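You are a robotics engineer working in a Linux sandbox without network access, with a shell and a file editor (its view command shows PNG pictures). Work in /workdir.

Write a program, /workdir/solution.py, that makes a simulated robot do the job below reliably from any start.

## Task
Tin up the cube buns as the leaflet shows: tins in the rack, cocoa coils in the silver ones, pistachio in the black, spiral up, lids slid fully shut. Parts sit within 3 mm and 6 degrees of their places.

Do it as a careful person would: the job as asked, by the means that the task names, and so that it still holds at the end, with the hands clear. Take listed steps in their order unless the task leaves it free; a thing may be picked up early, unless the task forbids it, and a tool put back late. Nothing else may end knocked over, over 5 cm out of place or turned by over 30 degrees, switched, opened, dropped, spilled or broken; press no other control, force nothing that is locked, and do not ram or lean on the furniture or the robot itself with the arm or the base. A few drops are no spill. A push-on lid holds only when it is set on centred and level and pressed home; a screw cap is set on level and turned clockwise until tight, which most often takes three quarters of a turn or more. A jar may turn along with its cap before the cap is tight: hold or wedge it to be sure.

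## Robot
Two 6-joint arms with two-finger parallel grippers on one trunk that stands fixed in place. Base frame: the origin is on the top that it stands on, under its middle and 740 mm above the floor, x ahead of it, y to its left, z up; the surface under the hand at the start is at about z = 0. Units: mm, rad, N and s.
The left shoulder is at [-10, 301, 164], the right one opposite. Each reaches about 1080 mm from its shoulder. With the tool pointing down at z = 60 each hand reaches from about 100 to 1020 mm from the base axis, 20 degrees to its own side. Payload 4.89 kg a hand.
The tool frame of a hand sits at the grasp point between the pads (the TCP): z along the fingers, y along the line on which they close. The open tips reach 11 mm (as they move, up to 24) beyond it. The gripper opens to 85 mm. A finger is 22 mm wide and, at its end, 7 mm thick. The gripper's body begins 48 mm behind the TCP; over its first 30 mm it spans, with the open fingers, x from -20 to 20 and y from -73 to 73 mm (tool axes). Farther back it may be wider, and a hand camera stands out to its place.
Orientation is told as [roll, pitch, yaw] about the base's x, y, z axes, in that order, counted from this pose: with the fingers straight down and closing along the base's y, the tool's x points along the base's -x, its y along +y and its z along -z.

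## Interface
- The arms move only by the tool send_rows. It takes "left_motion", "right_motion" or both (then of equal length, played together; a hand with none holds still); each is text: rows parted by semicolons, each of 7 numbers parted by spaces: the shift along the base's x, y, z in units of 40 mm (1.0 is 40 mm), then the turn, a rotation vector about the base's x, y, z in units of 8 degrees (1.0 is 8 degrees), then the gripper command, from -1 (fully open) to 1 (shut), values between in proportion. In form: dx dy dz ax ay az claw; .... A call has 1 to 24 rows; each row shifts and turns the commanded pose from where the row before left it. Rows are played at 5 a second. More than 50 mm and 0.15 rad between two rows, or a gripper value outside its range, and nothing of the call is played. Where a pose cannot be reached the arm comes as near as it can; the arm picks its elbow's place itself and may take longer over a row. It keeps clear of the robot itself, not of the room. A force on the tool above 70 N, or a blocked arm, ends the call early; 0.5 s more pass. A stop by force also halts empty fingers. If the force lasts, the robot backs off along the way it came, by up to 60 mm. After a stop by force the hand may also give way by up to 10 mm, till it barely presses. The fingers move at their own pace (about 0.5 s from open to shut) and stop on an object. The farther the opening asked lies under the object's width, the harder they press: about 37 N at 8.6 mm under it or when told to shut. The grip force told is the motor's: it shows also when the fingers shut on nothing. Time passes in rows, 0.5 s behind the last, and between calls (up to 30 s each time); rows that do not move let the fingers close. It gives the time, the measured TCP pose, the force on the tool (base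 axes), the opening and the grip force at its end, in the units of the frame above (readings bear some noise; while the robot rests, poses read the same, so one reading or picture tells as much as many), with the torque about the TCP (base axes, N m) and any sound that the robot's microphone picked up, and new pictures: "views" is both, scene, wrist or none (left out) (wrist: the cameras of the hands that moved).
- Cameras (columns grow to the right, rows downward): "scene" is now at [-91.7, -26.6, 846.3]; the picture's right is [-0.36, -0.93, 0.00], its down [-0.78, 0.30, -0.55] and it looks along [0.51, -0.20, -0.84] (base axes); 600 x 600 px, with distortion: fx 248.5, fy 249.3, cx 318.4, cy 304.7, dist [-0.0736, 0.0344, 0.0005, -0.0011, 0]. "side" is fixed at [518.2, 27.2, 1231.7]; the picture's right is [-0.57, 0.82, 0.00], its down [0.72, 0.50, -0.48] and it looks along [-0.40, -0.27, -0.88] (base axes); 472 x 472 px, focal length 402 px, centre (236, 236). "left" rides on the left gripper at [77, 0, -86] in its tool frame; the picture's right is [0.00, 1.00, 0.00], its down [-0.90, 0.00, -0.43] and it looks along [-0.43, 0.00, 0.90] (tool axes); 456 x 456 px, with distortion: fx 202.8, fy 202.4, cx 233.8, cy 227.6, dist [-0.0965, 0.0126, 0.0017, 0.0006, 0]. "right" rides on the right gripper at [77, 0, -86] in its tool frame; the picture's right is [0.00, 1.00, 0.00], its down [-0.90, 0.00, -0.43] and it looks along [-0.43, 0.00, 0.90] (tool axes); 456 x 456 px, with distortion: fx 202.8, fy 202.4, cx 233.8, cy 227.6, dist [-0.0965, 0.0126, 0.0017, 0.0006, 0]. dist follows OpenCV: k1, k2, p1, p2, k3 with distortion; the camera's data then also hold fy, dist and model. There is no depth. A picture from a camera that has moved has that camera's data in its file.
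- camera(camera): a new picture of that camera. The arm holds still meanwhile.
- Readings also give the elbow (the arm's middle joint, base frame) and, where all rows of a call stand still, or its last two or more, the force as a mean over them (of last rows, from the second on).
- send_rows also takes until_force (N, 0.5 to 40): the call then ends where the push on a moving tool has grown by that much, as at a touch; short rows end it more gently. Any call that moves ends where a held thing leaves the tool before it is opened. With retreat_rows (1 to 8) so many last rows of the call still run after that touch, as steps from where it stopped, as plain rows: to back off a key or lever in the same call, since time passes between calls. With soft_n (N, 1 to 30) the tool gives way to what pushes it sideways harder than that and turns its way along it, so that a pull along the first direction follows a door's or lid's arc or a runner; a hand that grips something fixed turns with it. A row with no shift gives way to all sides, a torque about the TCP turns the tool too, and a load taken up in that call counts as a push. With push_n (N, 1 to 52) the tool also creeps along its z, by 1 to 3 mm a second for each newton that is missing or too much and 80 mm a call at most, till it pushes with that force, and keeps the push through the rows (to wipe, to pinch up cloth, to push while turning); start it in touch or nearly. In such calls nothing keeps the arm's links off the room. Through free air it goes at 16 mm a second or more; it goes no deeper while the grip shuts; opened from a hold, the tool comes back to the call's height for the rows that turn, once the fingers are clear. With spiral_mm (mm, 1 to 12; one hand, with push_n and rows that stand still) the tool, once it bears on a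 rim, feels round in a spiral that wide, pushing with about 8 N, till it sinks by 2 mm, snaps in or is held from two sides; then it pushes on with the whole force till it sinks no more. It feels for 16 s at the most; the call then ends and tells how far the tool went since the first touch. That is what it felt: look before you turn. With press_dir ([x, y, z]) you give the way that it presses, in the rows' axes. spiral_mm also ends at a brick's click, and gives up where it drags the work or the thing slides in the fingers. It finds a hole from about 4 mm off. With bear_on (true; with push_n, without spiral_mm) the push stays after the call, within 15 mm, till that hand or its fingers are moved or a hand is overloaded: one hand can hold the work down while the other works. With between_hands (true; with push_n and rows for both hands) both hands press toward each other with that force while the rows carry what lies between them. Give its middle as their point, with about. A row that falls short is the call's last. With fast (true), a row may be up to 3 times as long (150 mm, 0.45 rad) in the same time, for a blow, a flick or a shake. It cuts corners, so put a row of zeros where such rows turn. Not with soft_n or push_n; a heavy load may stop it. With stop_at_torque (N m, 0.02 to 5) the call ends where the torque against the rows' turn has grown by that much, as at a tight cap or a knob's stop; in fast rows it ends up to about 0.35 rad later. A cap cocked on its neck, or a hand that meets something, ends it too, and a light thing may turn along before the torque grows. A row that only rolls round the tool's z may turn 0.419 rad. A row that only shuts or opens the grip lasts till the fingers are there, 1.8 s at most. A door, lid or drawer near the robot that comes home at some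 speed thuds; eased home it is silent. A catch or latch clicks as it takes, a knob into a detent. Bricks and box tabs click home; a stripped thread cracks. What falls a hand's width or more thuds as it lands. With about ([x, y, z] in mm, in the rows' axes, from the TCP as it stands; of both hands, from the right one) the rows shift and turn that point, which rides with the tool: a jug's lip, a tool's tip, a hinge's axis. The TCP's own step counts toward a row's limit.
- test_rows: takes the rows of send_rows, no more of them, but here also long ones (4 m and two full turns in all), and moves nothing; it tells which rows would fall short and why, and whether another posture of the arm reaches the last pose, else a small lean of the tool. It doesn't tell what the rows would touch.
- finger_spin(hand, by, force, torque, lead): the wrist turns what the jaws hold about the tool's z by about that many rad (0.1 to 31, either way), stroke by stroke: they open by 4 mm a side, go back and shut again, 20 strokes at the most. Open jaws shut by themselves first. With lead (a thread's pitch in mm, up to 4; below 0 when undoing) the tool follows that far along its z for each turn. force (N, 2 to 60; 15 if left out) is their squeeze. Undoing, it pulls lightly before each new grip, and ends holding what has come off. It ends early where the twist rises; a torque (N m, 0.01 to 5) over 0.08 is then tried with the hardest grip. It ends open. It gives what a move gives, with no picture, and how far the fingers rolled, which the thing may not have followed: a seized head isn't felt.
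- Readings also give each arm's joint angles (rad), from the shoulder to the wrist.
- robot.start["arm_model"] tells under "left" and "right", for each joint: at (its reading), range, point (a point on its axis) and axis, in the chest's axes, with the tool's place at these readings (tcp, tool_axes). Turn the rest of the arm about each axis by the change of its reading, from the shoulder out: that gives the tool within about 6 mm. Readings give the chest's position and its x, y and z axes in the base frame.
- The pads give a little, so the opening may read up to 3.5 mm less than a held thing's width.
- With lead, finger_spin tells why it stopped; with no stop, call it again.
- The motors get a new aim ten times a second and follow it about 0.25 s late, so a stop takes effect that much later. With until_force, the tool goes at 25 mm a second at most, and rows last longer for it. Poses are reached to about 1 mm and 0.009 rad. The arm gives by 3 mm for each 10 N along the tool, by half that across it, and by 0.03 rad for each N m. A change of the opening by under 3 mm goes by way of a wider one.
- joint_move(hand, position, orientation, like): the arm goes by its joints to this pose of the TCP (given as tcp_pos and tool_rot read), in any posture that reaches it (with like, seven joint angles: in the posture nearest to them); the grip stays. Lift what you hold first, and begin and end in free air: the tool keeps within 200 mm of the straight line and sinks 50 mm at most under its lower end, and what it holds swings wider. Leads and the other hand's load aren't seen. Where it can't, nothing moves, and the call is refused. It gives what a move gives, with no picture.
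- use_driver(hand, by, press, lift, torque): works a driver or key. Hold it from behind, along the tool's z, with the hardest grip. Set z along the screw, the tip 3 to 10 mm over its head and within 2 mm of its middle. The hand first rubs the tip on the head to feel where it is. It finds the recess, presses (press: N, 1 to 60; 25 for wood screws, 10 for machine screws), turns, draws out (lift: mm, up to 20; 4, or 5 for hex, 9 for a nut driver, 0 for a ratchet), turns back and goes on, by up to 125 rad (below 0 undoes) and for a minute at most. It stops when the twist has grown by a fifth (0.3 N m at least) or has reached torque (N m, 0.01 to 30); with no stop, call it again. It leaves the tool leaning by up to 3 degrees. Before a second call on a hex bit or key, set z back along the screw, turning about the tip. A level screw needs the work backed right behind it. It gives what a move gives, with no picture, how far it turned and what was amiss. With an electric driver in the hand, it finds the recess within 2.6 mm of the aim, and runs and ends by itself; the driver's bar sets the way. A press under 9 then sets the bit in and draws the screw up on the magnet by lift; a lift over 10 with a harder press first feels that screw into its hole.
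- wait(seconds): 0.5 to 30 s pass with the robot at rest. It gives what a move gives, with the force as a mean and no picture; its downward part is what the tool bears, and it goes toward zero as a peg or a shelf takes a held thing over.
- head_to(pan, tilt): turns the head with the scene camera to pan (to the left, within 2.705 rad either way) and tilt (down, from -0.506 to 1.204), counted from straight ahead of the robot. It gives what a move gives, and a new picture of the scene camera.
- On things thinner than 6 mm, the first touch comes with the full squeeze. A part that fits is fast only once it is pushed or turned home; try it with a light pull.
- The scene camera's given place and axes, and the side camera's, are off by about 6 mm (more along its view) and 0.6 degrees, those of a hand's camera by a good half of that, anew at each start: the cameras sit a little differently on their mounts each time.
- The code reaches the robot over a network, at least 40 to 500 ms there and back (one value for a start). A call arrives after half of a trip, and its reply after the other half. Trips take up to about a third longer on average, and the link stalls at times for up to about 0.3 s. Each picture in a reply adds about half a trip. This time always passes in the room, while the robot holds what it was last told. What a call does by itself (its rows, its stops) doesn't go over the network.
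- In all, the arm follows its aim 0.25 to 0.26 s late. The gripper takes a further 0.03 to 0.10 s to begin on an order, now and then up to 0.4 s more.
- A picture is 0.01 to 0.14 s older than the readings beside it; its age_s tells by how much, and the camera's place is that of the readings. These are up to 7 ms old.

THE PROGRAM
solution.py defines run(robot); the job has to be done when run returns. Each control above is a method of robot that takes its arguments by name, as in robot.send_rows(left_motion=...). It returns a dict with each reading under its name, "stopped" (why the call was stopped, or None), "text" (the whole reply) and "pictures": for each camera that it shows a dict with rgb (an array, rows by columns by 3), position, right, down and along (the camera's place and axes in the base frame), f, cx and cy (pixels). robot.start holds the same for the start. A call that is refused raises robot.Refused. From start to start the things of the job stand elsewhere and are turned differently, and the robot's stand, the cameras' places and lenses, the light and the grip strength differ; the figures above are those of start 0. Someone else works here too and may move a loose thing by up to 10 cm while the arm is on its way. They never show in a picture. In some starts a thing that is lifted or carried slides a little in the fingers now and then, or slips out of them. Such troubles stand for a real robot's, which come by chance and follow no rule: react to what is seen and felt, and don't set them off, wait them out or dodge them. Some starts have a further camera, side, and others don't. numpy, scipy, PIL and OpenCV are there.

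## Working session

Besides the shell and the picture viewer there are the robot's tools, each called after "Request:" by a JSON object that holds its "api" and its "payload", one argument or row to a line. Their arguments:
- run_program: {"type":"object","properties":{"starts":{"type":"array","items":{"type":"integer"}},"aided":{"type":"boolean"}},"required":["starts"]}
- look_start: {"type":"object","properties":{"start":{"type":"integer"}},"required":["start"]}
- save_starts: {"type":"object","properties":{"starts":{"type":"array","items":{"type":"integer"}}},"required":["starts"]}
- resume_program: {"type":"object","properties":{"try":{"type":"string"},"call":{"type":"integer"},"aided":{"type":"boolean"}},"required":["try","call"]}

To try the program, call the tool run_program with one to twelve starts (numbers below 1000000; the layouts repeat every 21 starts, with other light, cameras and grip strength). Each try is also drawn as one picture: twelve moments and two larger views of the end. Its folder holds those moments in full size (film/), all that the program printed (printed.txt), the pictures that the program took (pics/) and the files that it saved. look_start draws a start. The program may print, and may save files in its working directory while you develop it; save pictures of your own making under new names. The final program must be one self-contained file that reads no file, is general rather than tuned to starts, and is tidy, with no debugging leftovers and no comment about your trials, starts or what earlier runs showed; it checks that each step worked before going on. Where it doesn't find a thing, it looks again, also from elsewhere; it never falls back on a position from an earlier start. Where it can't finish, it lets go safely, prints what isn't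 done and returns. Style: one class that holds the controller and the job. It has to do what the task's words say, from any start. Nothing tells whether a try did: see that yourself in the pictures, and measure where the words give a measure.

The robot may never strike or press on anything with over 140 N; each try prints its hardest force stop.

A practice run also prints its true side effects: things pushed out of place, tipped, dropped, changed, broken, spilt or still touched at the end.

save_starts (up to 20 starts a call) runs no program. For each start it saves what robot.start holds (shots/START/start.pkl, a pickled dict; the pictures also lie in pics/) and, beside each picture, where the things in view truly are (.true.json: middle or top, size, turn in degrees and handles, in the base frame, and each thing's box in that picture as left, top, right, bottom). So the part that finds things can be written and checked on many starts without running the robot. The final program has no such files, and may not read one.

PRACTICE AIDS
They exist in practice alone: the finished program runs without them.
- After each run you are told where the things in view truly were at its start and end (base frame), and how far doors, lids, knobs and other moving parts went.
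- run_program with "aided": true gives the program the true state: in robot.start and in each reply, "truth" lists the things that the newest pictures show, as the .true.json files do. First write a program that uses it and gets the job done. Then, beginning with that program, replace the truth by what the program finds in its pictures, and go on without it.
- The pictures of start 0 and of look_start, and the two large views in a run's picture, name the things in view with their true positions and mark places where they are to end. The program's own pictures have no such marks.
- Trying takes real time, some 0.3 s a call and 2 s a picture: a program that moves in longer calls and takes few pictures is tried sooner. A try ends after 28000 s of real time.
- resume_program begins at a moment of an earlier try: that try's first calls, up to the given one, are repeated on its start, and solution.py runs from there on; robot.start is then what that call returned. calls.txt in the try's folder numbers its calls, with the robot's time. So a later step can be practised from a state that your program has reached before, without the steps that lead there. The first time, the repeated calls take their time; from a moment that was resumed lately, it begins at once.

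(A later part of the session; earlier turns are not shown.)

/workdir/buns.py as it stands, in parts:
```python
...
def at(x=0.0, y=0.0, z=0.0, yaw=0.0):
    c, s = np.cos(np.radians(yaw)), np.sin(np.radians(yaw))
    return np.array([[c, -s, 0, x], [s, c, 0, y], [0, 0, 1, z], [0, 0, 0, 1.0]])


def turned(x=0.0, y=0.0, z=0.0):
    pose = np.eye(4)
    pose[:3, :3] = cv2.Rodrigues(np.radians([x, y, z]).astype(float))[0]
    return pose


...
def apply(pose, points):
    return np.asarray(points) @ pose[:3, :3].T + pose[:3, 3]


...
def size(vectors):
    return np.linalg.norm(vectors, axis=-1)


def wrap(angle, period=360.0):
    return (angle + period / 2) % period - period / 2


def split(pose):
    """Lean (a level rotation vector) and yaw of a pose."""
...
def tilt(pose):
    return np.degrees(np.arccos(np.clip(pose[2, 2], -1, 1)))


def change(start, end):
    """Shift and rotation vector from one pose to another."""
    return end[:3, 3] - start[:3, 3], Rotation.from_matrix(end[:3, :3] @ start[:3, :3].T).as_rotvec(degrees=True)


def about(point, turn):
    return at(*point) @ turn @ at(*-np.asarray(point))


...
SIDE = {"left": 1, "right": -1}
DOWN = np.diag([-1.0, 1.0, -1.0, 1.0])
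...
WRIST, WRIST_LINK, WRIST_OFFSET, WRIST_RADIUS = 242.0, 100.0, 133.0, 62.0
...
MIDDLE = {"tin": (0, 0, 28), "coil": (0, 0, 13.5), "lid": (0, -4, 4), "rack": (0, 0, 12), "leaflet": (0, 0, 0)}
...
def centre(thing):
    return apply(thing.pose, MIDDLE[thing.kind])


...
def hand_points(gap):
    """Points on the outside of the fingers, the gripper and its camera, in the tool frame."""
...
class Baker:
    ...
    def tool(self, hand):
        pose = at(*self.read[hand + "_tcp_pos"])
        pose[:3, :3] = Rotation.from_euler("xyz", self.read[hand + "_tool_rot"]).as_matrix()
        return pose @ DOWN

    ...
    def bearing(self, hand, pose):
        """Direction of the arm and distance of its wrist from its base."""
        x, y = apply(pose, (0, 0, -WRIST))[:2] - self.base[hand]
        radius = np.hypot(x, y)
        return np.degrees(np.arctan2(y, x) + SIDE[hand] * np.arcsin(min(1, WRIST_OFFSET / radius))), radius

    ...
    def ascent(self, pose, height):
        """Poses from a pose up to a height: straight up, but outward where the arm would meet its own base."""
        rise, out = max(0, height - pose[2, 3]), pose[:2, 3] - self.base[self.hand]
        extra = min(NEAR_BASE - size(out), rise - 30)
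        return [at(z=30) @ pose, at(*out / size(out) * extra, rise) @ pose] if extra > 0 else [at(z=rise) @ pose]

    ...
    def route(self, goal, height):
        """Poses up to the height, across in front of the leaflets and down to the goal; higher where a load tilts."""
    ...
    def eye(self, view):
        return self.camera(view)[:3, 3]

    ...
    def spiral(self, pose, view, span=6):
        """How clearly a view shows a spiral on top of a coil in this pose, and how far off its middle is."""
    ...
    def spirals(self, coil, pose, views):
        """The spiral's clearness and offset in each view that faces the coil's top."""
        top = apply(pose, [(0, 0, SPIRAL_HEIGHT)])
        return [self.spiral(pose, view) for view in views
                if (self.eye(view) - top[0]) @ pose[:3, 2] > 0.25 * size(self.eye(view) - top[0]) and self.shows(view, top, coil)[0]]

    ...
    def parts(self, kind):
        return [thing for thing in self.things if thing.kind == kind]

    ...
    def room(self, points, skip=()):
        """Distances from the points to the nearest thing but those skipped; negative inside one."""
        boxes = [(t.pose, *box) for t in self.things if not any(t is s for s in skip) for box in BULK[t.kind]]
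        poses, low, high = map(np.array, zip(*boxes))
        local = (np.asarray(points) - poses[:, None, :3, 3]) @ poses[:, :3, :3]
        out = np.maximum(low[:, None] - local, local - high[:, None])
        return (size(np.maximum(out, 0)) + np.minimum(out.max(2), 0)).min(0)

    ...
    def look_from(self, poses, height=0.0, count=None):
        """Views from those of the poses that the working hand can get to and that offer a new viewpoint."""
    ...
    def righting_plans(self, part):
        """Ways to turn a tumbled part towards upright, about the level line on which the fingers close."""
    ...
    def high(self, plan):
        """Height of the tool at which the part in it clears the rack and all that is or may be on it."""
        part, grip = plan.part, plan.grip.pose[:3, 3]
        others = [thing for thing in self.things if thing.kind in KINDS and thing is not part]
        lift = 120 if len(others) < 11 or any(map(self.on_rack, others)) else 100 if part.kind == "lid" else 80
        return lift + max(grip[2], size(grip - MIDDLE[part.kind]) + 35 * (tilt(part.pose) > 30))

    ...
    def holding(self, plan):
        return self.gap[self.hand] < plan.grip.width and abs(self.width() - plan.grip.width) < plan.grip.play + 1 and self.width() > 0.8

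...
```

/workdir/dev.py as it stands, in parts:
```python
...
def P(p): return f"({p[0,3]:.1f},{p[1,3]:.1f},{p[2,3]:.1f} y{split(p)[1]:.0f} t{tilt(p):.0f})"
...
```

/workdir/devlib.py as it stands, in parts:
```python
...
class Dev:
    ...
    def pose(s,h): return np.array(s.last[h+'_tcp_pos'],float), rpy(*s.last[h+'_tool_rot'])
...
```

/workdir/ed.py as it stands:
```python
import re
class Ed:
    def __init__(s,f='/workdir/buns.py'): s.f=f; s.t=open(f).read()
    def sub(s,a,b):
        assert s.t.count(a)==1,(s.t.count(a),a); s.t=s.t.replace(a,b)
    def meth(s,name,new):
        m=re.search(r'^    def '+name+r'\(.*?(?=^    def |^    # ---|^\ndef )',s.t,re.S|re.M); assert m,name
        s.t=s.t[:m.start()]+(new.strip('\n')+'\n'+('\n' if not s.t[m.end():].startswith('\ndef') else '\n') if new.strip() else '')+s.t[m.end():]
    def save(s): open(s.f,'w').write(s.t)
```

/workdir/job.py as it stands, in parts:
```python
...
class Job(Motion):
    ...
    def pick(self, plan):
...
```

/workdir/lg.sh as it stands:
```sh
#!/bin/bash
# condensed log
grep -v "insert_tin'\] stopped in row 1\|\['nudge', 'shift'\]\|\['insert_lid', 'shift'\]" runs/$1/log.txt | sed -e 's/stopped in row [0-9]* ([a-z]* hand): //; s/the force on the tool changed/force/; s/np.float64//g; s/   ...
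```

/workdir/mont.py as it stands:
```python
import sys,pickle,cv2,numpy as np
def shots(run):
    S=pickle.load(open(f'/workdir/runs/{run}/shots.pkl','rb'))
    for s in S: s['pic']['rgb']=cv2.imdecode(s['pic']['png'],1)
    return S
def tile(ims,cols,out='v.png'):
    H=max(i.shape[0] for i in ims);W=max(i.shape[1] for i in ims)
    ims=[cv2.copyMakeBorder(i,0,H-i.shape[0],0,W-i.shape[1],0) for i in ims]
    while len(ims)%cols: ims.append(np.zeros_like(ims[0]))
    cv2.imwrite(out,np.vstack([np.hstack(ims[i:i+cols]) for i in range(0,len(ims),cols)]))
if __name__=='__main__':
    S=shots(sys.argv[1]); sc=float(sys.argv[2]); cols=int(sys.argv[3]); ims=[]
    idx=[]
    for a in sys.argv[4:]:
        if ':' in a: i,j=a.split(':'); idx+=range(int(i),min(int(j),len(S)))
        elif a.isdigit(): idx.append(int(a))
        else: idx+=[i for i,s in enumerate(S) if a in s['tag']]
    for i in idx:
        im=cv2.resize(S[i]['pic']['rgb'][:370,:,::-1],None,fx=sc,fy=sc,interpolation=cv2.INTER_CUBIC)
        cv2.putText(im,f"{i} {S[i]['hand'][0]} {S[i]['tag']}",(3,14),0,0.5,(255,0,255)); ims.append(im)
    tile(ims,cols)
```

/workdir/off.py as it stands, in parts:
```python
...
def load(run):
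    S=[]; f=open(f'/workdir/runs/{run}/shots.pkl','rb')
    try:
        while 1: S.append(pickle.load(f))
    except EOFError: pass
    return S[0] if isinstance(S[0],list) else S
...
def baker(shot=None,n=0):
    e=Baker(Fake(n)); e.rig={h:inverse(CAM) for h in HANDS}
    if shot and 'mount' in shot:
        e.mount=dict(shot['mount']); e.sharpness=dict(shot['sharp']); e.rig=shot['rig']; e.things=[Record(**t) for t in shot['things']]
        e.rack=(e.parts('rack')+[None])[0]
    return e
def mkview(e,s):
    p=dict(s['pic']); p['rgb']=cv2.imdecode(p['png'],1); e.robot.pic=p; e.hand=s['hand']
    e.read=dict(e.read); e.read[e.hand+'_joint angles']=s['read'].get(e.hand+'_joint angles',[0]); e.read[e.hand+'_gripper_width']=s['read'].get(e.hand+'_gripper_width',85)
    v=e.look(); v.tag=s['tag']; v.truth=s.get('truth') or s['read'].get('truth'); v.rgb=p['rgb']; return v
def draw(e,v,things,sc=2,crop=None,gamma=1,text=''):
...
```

View /workdir/v.png

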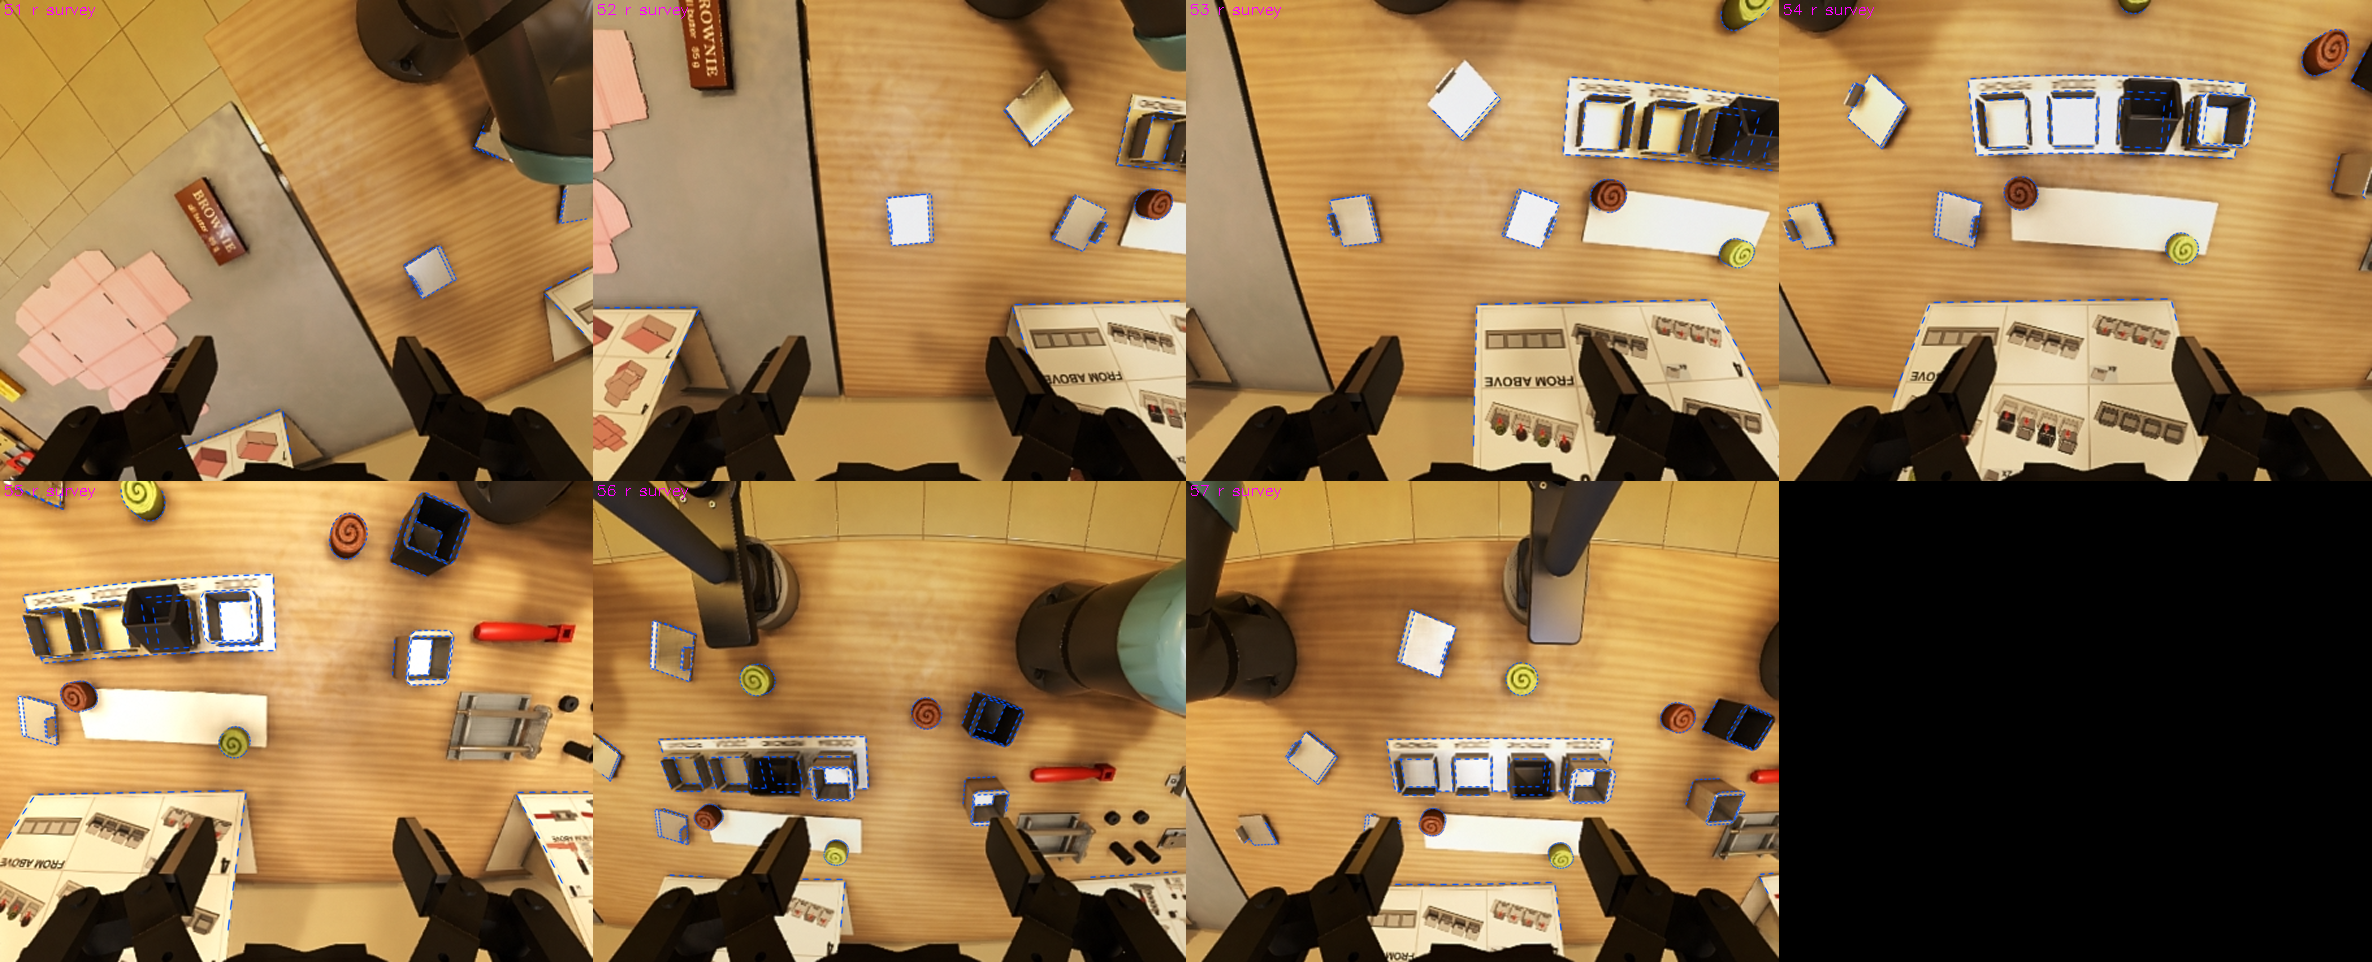

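```bash
cd /workdir; cat > t42.py <<'E'
from off import *
S=load('025_start105'); ims=[]
for i in list(range(64,68))+list(range(78,88)):
    e=baker(S[i]); v=mkview(e,S[i])
    c=Record(kind='coil',pose=at(410,176,0),slot=None)
    r=e.spiral(c.pose,v)
    print(i,round(r[0],2),r[1], 'elev',round(np.degrees(np.arcsin((e.eye(v)-centre(c))[2]/size(e.eye(v)-centre(c))))))
    im=draw(e,v,[c],3,crop=40,text=f'{i} {r[0]:.2f}'); ims.append(im)
tile(ims,7)
E
python t42.py; grep -n "left the tool" -B1 -A3 runs/025_start105/calls.txt | cut -c1-260 | head -30
```

```text
64 0.42 [-2.32 -5.77] elev 56
65 0.4 [-4.4  -4.59] elev 79
66 0.44 [-5.89 -3.57] elev 58
67 0.43 [ 2.37 -4.66] elev 58
78 0.46 [-5.88  1.61] elev 70
79 0.37 [-3.87 -6.65] elev 85
80 0.41 [-1.64  3.84] elev 88
81 0.42 [ 1.92 -3.03] elev 70
82 0.46 [-5.76  4.3 ] elev 67
83 0.44 [-3.55  5.83] elev 84
84 0.41 [-1.95  3.93] elev 88
85 0.39 [ 0.06 -5.91] elev 70
86 0.45 [-5.16  4.3 ] elev 67
87 0.39 [-2.55  5.82] elev 84
```

View /workdir/v.png

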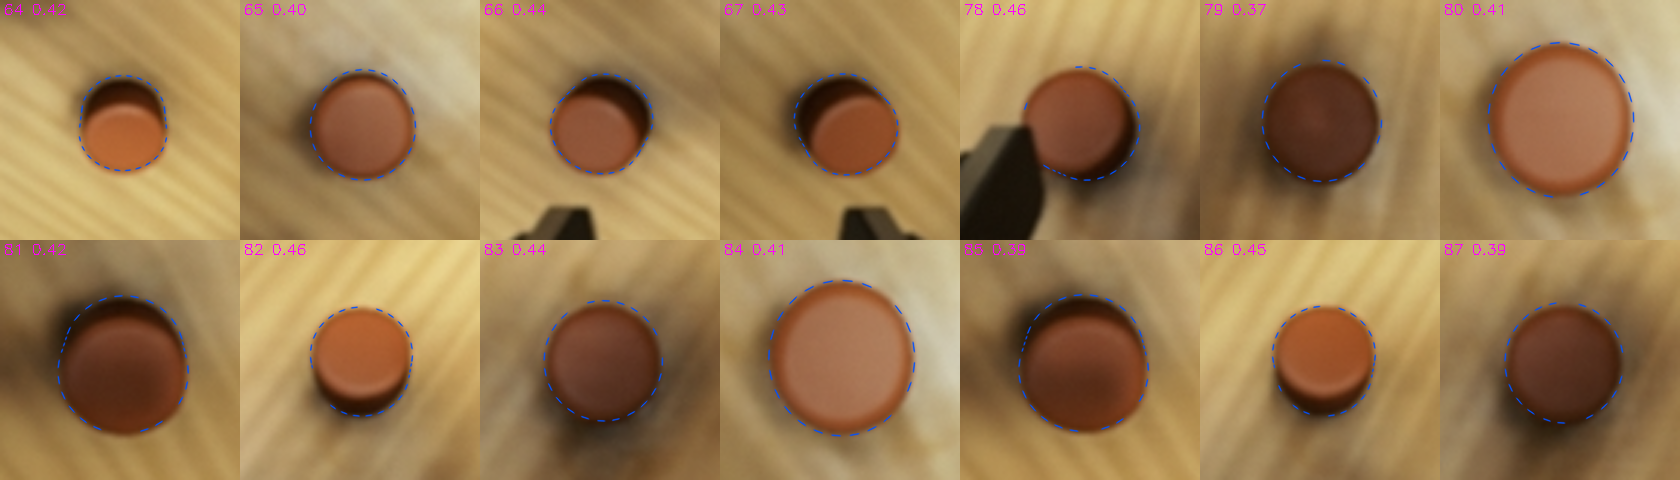

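```bash
cd /workdir; cat > t43.py <<'E'
from off import *
out=[]
for run in sorted(glob.glob('runs/02[0345]_*')):
    S=load(run[5:])
    for i,s in enumerate(S):
        if s['tag'] not in('survey','inspect','seek','check_hold') or not s['truth']: continue
        T=[t for t in s['truth'] if 'dough coil' in t['name'] and (t['tilt']<3 or t['tilt']>177) and t['centre'][2]<23 and abs(t['centre'][2]-21)>0.5]
        if not T: continue
        e=baker(S[max(i,30)]); v=mkview(e,s); e.things=[]
        for t in T:
            c=Record(kind='coil',pose=at(*t['centre'])@at(z=-13.7),slot=None)
            d=size(e.eye(v)-centre(c))
            if d>(520 if s['tag']=='survey' else 330): continue
            for clear,off in e.spirals(c,c.pose,[v]):
                out.append((run[5:],i,s['tag'],t['tilt']>90,t['name'][0],clear,size(off),d,(e.eye(v)-centre(c))[2]/d,tuple(t['centre'][:2])))
pickle.dump(out,open('sp.pkl','wb'))
E
timeout 550 python t43.py; python - <<'E'
import pickle,numpy as np,collections
np.set_printoptions(precision=2,suppress=True)
O=pickle.load(open('/workdir/sp.pkl','rb'))
for tag in ('survey','seek','inspect'):
  for down in (False,True):
    for c in 'cp':
        A=np.array([o[5:8] for o in O if o[2]==tag and o[3]==down and o[4]==c])
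        if len(A): print(tag,'plain' if down else 'spiral',c,len(A),np.percentile(A[:,0],[0,1,5,25,50,95,100]),'off',np.percentile(A[:,1],[5,50,95]))
G=collections.defaultdict(list)
for o in O:
    if o[2]=='survey' and o[1]<36 and not o[3]: G[o[0],o[9],o[4]].append(o[5])
print(sorted((round(max(v),2),k[0],k[2],len(v)) for k,v in G.items())[:8])
E
```

```text
survey spiral c 662 [0.31 0.42 0.55 0.75 0.85 0.93 0.95] off [0.22 0.83 2.38]
survey spiral p 622 [0.25 0.44 0.58 0.78 0.85 0.91 0.93] off [0.3  0.95 2.19]
seek spiral c 146 [0.45 0.51 0.66 0.88 0.91 0.94 0.95] off [0.28 0.81 2.01]
seek spiral p 353 [0.52 0.84 0.87 0.88 0.89 0.92 0.94] off [0.34 1.27 2.04]
seek plain c 8 [0.38 0.38 0.39 0.4  0.42 0.44 0.44] off [3.85 6.06 6.83]
inspect spiral c 334 [0.46 0.51 0.74 0.87 0.91 0.94 0.94] off [0.27 0.81 1.93]
inspect spiral p 388 [0.44 0.53 0.83 0.89 0.9  0.92 0.93] off [0.29 1.19 1.92]
inspect plain c 14 [0.32 0.33 0.36 0.4  0.43 0.46 0.46] off [4.05 6.18 7.54]
[(np.float64(0.79), '023_start72', 'c', 5), (np.float64(0.8), '025_start101', 'c', 8), (np.float64(0.81), '020_start20', 'c', 9), (np.float64(0.81), '025_start105', 'p', 11), (np.float64(0.82), '020_start19', 'p', 6), (np.float64(0.83), '023_start69', 'c', 6), (np.float64(0.84), '023_start65', 'c', 9), (np.float64(0.84), '023_start67', 'p', 8)]
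```

```bash
cd /workdir; cat > t44.py <<'E'
from off import *
S=load('025_start105'); ims=[]
for i in list(range(88,106))+list(range(112,120)):
    j=i+1
    while not any(t['kind']=='coil' and tilt(t['pose'])>60 for t in S[j]['things']): j+=1
    e=baker(S[j]); v=mkview(e,S[i]); c=[t for t in e.things if t.kind=='coil' and tilt(t.pose)>60][0]
    ends=[c.pose,c.pose@about(MIDDLE['coil'],turned(x=180))]
    r=[e.spirals(c,p,[v]) for p in ends]
    cs=(e.eye(v)-centre(c))@c.pose[:3,2]/size(e.eye(v)-centre(c))
    ims.append(draw(e,v,[c],2.4,crop=40,text=f'{i} '+' '.join('%.2f'%x[0][0] if x else '-' for x in r)+' c%.2f'%cs))
tile(ims,9)
E
python t44.py; sed -n '/ 49[0-9]\./,/ 52[0-9]\./p' runs/025_start105/calls.txt | cut -c1-200 | head -30
```

```text
404 492.0 s send_rows
405 493.6 s send_rows
406 493.8 s camera
407 494.9 s send_rows
408 495.0 s camera
409 496.1 s send_rows
410 499.6 s send_rows
411 501.3 s send_rows
412 502.7 s send_rows
413 507.6 s send_rows
414 510.7 s send_rows
415 515.9 s send_rows
416 520.1 s send_rowsTraceback (most recent call last):
  File "/workdir/t44.py", line 5, in <module>
    while not any(t['kind']=='coil' and tilt(t['pose'])>60 for t in S[j]['things']): j+=1
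                                                                    ~^^^
IndexError: list index out of range
```

View /workdir/v.png

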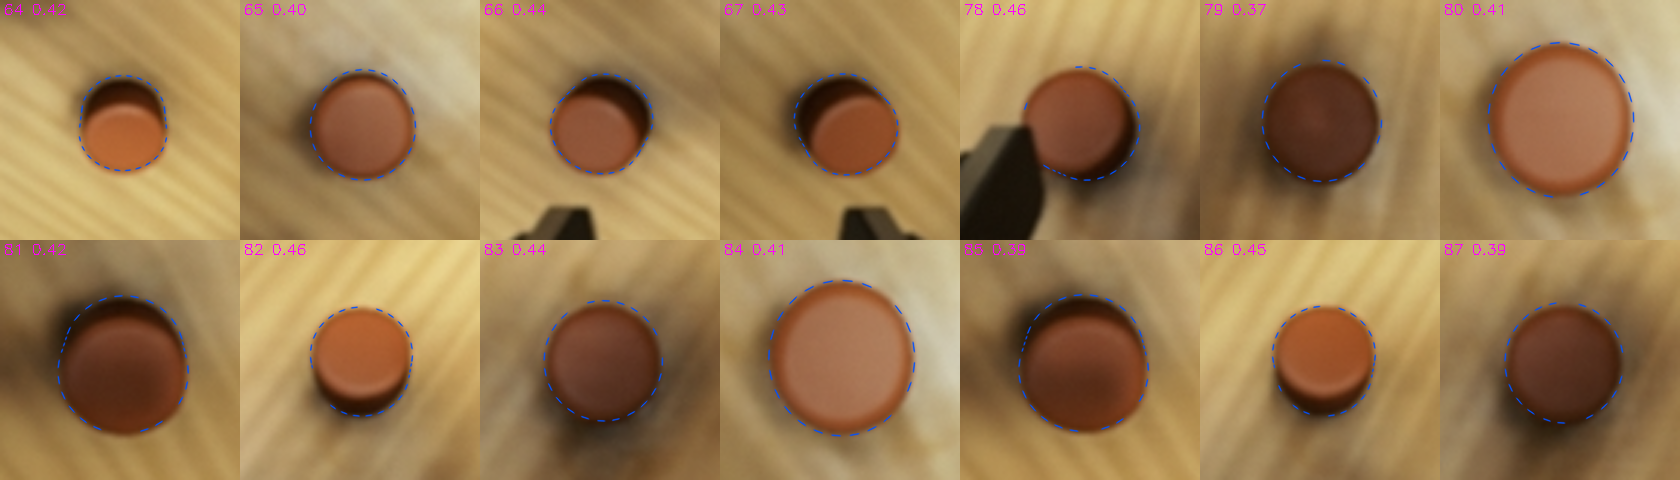

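```bash
cd /workdir; sed -i 's/    j=i+1$/    j=i/; s/+list(range(112,120))/+list(range(112,119))/' t44.py; python t44.py && echo ok
```

```text
ok
```

View /workdir/v.png

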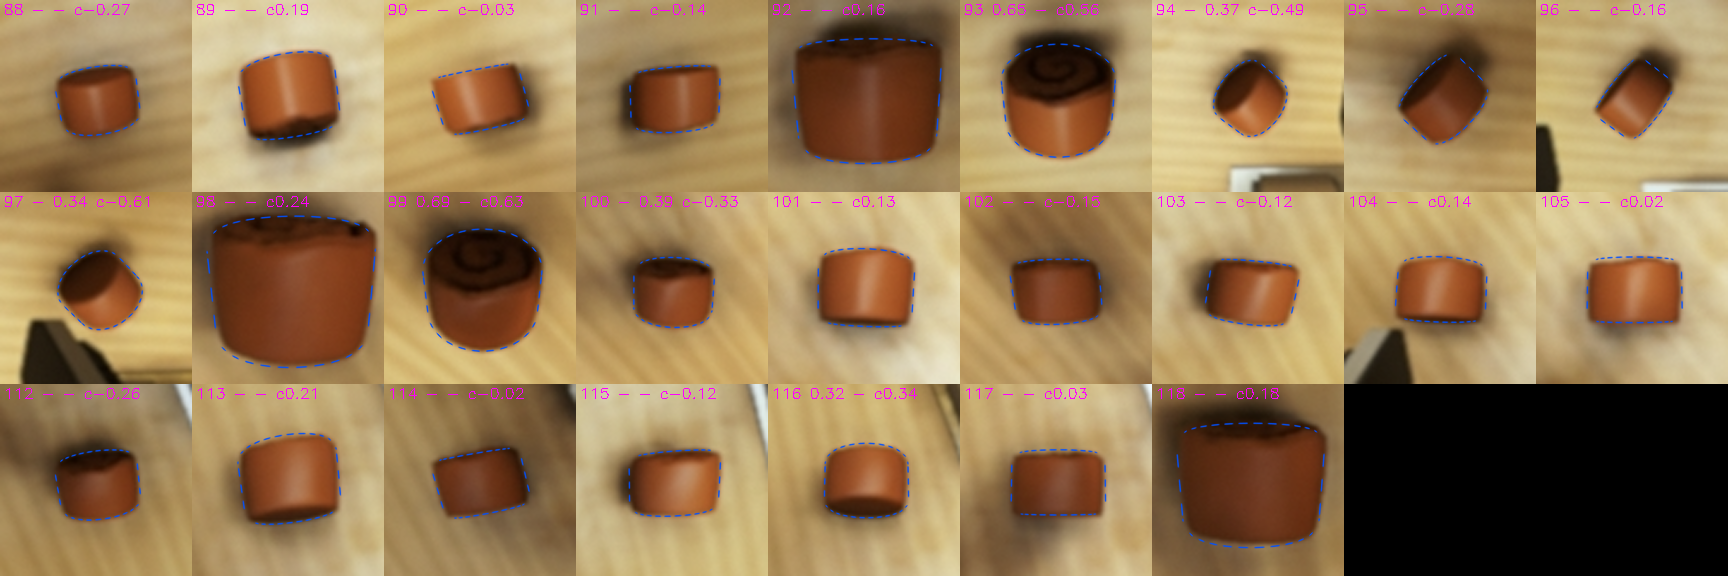

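```bash
cd /workdir; cat > t45.py <<'E'
from off import *
for run in sorted(glob.glob(f'runs/{sys.argv[1]}*')):
    S=load(run[5:]); last={}
    for i,s in enumerate(S):
        for t in s['truth']:
            if any(k in t['name'] for k in('cube tin','coil','sliding lid','tin rack')): continue
            c=np.array(t['centre']); key=(t['name'],)
            prev=[p for p in last.get(key,[]) if size(p[1]-c)<60]
            if prev and size(prev[-1][1]-c)>1.5: print(run[5:],t['name'],'moved between',prev[-1][0],i,prev[-1][1],c,'t',s['read']['time'])
            last.setdefault(key,[]).append((i,c))
E
python t45.py 025_ | grep -v "bolt\|screw\|nut" | head -20; for n in 101 102 107 109 111; do echo == $n; ./lg.sh 025_start$n 190 | grep -B3 -A1 "BACK OUT\|FAILED" | grep -v "SEEK\|^--"; done
```

```text
025_start105 leaflet moved between 91 96 [ 626. -123.  133.] [ 635. -121.  133.] t 534.9
== 101
536 #84 inspect 0.95 0.94 (239.9,-237.3,0.0 y-19 t0) [ 0.7 -0.1 0. ] ERR[ 0.9 -0.3 -0.3] tilt0
551 #85 hold q0.85 [ 1. 0.6 -0.9] [ 0. 0.1 -0. ] w 3.0 rack q0.76 [ 0. -0.] ERR[ 0.7 -0.5 1.3] tilt0 tin ERR[-0.4 0.3 0. ] tilt0
562 #85 stop ['carry_out', 'insert_lid'] force [ 244.6 -112.9 89.9] F [ 0.6 0.2 -0.1] w 2.8 []
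569 #87 VERIFY FAILED lid True q0.84 [-1.8 -2.8 52.6] [-0.7 -0.1 0.2] rack q0.67 [ 0. -0.2] ERR[-0.2 -0. 1.3] tilt0
569 #87 PLAN lid (274.6,-108.1,55.6 y-90 t1) -> 2 right lean 1/0 w 3 cost 24 
651 #96 hold q0.94 [ 0.3 -0.2 0.4] [ 0.1 0. -0. ] w 69.7 rack q0.79 [-0. -0.] ERR[-1.6 0.1 1.9] tilt0 tin ERR[1.1 0. 0. ] tilt0
661 #97 hold q0.97 [1.6 0. 0.7] [ 0.1 12.3 -0.2] w 69.7 rack q0.79 [ 0. -0.] ERR[-1.2 0.4 1.1] tilt13 tin ERR[1.1 0. 0. ] tilt0
672 #97 stop ['insert_lid', '<genexpr>'] force [ 236.8 -109.4 74.5] F [ 0.3 -0.8 -0.4] w 69.7 []
675 #97 BACK OUT holding True the lid does not slide on
685 #97 stop ['back_out', 'put_down'] force [ 82.8 -273.9 30. ] F [ 0.2 -0.1 -0.5] w 69.7 []
== 102
191 #38 verify tin True q-1.00 [-0.2 0.1 0. ] [ 0. 0. -0.2] rack q0.82 [ 0.4 -0. ] ERR[-0.3 -0.5 0. ] tilt0
191 #38 PLAN tin (69.4,115.0,0.0 y84 t0) -> 2 right lean 15/15 w 56 cost 41 
196 #40 inspect 1.01 0.91 (69.3,115.6,0.0 y84 t0) [-0.1 0.6 0. ] ERR[0.3 0.6 0. ] tilt0
206 #40 BACK OUT holding False the held thing left the tool
428 #67 content 0 q0.91 [-1.3 -1. ] ERR[-0.4 -0.6 -0.3] tilt0 tin ERR[-0.5 -0.9 0. ] tilt0
428 #67 PLAN coil (444.0,-259.9,0.0 y-0 t0) -> 1 left lean 0/0 w 42 cost 1 
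434 #69 inspect 0.71 0.62 (443.9,-260.0,0.0 y-1 t0) [-0.1 -0.1 0. ] ERR[-0.1 -1. -0.3] tilt0
442 #69 BACK OUT holding False the fingers did not close on the part
491 #78 content 1 q0.83 [-0.7 0. ] ERR[ 0.1 0.2 -0.3] tilt0 tin ERR[ 0.1 -0.5 0. ] tilt0
491 #78 PLAN coil (343.8,155.4,7.6 y-0 t0) -> 0 left lean 0/0 w 42 cost 15 
498 #80 inspect 0.93 0.95 (343.5,155.3,8.0 y-0 t0) [-0.3 -0.1 0.4] ERR[ 0.5 -0.7 -0.3] tilt0
507 #80 BACK OUT holding False the held thing left the tool
581 #92 stop ['insert_lid', '<genexpr>'] force [213.5 -1.7 94.5] F [-0.5 0.6 3.5] w 2.7 []
586 #93 hold q0.75 [-1.5 0.2 5.7] [-0.1 0. 0. ] w 2.9 rack q0.81 [ 0. -0.] ERR[-0.5 -0.9 1. ] tilt0 tin ERR[1.5 0.3 0. ] tilt0
596 #93 stop ['insert_lid', '<genexpr>'] force [213.3 -2.3 93.8] F [-0.1 -0.1 3.7] w 2.6 []
601 #93 BACK OUT holding True the lid does not slide on
611 #93 stop ['back_out', 'put_down'] force [ 448. -119.6 40.2] F [0. 0.9 0.1] w 2.6 []
== 107
426 #75 verify lid True q0.93 [-0. 0.5 51. ] [0. 0. 1.] rack q0.77 [-0.7 -0.2] ERR[-0.3 0. -0.3] tilt0
426 #75 PLAN lid (270.4,-556.4,0.0 y-84 t0) -> 1 right lean 15/15 w 3 cost 33 
436 #77 inspect 0.93 0.87 (270.9,-556.7,0.0 y-84 t0) [ 0.5 -0.3 0. ] ERR[ 0.9 -0.7 -0.3] tilt0
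444 #77 BACK OUT holding False the fingers did not close on the part
491 #86 PLAN lid (185.4,-435.4,0.0 y-112 t0) -> 1 right lean 45/45 w 70 cost 111 
496 #88 inspect 1.04 1.01 (185.4,-435.1,0.0 y-112 t0) [0. 0.3 0. ] ERR[ 0.4 -0.1 -0.3] tilt0
510 #89 hold q0.36 [2.2 0.2 3.6] [-0. 10. -0.1] w 69.6 ERR[2.5 0.2 6.8] tilt53 tin ERR[ 0.7 -0.1 0. ] tilt0
510 #89 BACK OUT holding True the part has slipped
518 #89 stop ['back_out', 'put_down'] force [ 192.2 -437.1 47.6] F [-0.4 -1.3 0.3] w 69.6 []
== 109
143 #33 verify tin True q-1.00 [-0.6 0.4 0. ] [0. 0. 0.1] rack q0.92 [-0.5 -0.6] ERR[0.3 1.5 0. ] tilt0
143 #33 PLAN tin (427.3,230.8,0.0 y102 t0) -> 1 right lean 0/0 w 56 cost 15 
148 #35 inspect 0.82 0.80 (426.5,231.1,0.0 y102 t0) [-0.8 0.2 0. ] ERR[-0.5 0.1 0. ] tilt0
155 #35 BACK OUT holding False the fingers did not close on the part
== 111
194 #33 verify tin True q-1.00 [0.3 0.5 0. ] [0. 0. 0.3] rack q0.98 [-0.1 -0.4] ERR[ 0.3 -0.5 0. ] tilt0
194 #33 PLAN tin (421.7,68.6,0.0 y8 t0) -> 2 right lean 0/0 w 56 cost 16 
203 #35 inspect 0.96 0.86 (421.6,68.8,0.0 y8 t0) [-0.1 0.2 0. ] ERR[-0.4 0.8 0. ] tilt0
214 #35 BACK OUT holding False the held thing left the tool
388 #60 content 0 q0.83 [1. 0.8] ERR[-0.3 0.8 -0.3] tilt0 tin ERR[-0.1 -0.3 0. ] tilt0
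388 #60 PLAN coil (464.3,-308.6,8.5 y0 t0) -> 1 right lean 0/0 w 42 cost 1 
396 #62 inspect 0.85 0.80 (464.4,-308.2,8.9 y0 t0) [0.1 0.4 0.5] ERR[0.4 0.8 0.6] tilt0
406 #62 BACK OUT holding False the held thing left the tool
566 #85 PLAN lid (342.8,-576.3,0.0 y-149 t0) -> 0 right lean 0/0 w 3 cost 3 
573 #87 inspect 0.83 0.78 (343.1,-576.0,0.0 y-149 t0) [0.3 0.3 0. ] ERR[ 0.1 -0. -0.3] tilt0
590 #88 hold q0.75 [ 0.1 0.4 10.5] [ 0.1 0. -0. ] w 3.0 ERR[-0.2 -0.1 1.4] tilt1 tin ERR[0.1 0.2 0. ] tilt0
590 #88 BACK OUT holding True the part has slipped
600 #88 stop ['back_out', 'put_down'] force [ 327.8 -549.8 44.8] F [-0.2 0.2 -0.2] w 3.0 []
```

```bash
cd /workdir; cat > t46.py <<'E'
from off import *
S=load('025_start105'); e=baker(S[92]); e.hand='right'; V={i:mkview(e,S[i]) for i in range(88,98)}
e.base={'left':np.array([60,420.]),'right':np.array([60,-420.])}
for t in e.things:
    if t.kind=='base': e.base['left' if t.pose[1,3]>0 else 'right']=t.pose[:2,3]
L=e.parts('leaflet'); print([P(t.pose) for t in L]); e.safe_x=min(440,*(apply(t.pose,(x,0,0))[0]-30 for t in L for x in(-210,210))); print(e.safe_x)
allt=e.things
def clear(pose):
    hand='right'; bearing,_=e.bearing(hand,pose); across=at(yaw=bearing)[:3,1]; link=np.cross(pose[:3,2],across); wrist=apply(pose,(0,0,-WRIST)); joint=wrist-WRIST_LINK*link/size(link)
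    pts=np.r_[apply(pose,hand_points(85)),[wrist,joint,joint+SIDE[hand]*WRIST_OFFSET*across]]; b=np.r_[np.zeros(len(pts)-3),[WRIST_RADIUS]*3]
    e.things=L; r=e.room(pts)-b; e.things=allt; k=r.argmin(); return round(r[k]),k-len(pts)
def run(a,b,h):
    e.aim['right']=a; path=[a]+e.route(b,h); out=[]
    for p,q in zip(path,path[1:]):
        s,t=change(p,q)
        for f in np.linspace(0,1,5)[1:]: out.append((clear(at(*s*f)@about(p[:3,3],turned(*t*f))@p),P(at(*s*f)@p@DOWN)))
    print(P(a@DOWN),'->',P(b@DOWN),len(path),min(out))
for i in range(88,97): run(V[i].tool,V[i+1].tool,140)
coil=[t for t in e.things if t.kind=='coil' and t.slot is None][0]
e.spots=[np.array([361.6,121.5])]
pl=sorted(e.righting_plans(coil),key=lambda p:p.cost)
for p in pl[:12]:
    if abs(wrap(split(p.goal)[1]+38))<3:
        h=e.high(p); print(round(p.cost),P(p.goal),tilt(p.pick@DOWN),h,clear(p.pick)); run(e.ascent(p.pick,h)[-1],e.ascent(p.place,h)[-1],h)
E
python t46.py
```

```text
['(535.2,-127.1,0.0 y-88 t63)', '(531.6,667.1,0.0 y-90 t63)']
440
(489.8,192.9,180.9 y-17 t0) -> (603.7,159.9,179.9 y-17 t0) 2 ((26, np.int64(-70)), '(603.7,159.9,179.9 y-17 t0)')
(603.7,159.9,179.9 y-17 t0) -> (565.4,276.0,178.9 y-17 t0) 2 ((50, np.int64(-67)), '(594.1,188.9,179.6 y-17 t0)')
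(565.4,276.0,178.9 y-17 t0) -> (507.5,85.3,181.3 y-16 t0) 8 ((85, np.int64(-65)), '(507.5,85.3,181.3 y-16 t0)')
(507.5,85.3,181.3 y-16 t0) -> (418.0,199.5,139.3 y172 t22) 30 ((98, np.int64(-65)), '(490.6,85.3,181.3 y-16 t0)')
(418.0,199.5,139.3 y172 t22) -> (498.1,190.2,128.4 y172 t22) 4 ((60, np.int64(-5)), '(498.1,190.2,128.4 y172 t22)')
(498.1,190.2,128.4 y172 t22) -> (498.5,189.9,179.6 y-179 t0) 8 ((60, np.int64(-5)), '(498.1,190.2,131.3 y172 t22)')
(498.5,189.9,179.6 y-179 t0) -> (378.5,186.2,179.8 y-179 t0) 2 ((111, np.int64(-4)), '(468.5,189.0,179.6 y-179 t0)')
(378.5,186.2,179.8 y-179 t0) -> (451.4,88.1,178.4 y-179 t0) 2 ((93, np.int64(-4)), '(451.4,88.1,178.4 y-179 t0)')
(451.4,88.1,178.4 y-179 t0) -> (446.2,287.1,181.0 y-179 t0) 8 ((96, np.int64(-4)), '(448.5,88.1,178.4 y-179 t0)')
52 (363.8,124.2,5.4 y-38 t15) 22.174835092243924 130.38888888888886 (8, np.int64(-1))
(498.7,189.4,130.4 y172 t22) -> (369.1,131.0,130.4 y52 t52) 20 ((63, np.int64(-5)), '(476.4,189.4,130.4 y172 t22)')
52 (363.8,124.2,5.4 y-38 t15) 36.95805848707321 130.38888888888886 (-46, np.int64(-1))
(502.2,188.9,130.4 y-8 t37) -> (367.3,128.8,130.4 y-128 t37) 19 ((51, np.int64(-3)), '(465.6,188.9,130.4 y-8 t37)')
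55 (363.8,124.2,5.4 y-38 t15) 29.56644678965856 130.38888888888886 (-19, np.int64(-1))
(500.5,189.1,130.4 y-8 t30) -> (368.2,130.0,130.4 y-128 t44) 19 ((68, np.int64(-1)), '(470.8,189.1,130.4 y-8 t30)')
```

```bash
cd /workdir; cat > e7.py <<'E'
from ed import Ed
e=Ed()
e.sub("default=0.45) for found in seen]))","default=0.55) for found in seen]))")
e.sub('''        room = (self.room(points, skip) - bulge).min()
        if room < least or''','''        rooms = self.room(points, skip) - bulge
        room = rooms.min()
        if room < least or''')
e.sub('''+ 4 * max(0, 8 - room) + 0.6 * max(0, 30 - room) + 40 * failures)''','''+ 4 * max(0, 8 - room) + 0.6 * max(0, 30 - room) + 2.5 * max(0, 30 - rooms[-3:].min()) + 40 * failures)''')
e.sub('''    def survey(self, hand, shift=0.0):''','''    def look_at_end(self, part):
        """A view of one end of a part that lies on its side."""
        axis = at(*centre(part)[:2], 120, np.degrees(np.arctan2(*part.pose[1::-1, 2])))
        poses = [axis @ at(yaw=yaw) @ at(x, y) @ DOWN for yaw, x, y in
                 ((0, -70, 0), (180, -70, 0), (90, 77, 135), (90, 77, -135), (270, 77, 135), (270, 77, -135))]
        return self.look_from(sorted(poses, key=lambda pose: size(change(self.aim[self.hand], pose)[1])), 120, 1)

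    def survey(self, hand, shift=0.0):''')
e.sub('''        views = self.look_from([at(*shift) @ hover for shift in shifts], high, 1)
''','''        views = self.look_at_end(part) if part.kind != "lid" and 60 < tilt(part.pose) < 120 else []
        views += self.look_from([at(*shift) @ hover for shift in shifts], high, 1)
''')
e.sub('''        where = self.tool(self.hand)[:3, 3]
        if self.holding(plan):
            try:''','''        self.read = self.robot.wait(seconds=0.5)
        where = self.tool(self.hand)[:3, 3]
        if self.holding(plan):
            try:''')
e.save()
E
python e7.py; python -c "import dev"
```

```text
(no output)
```

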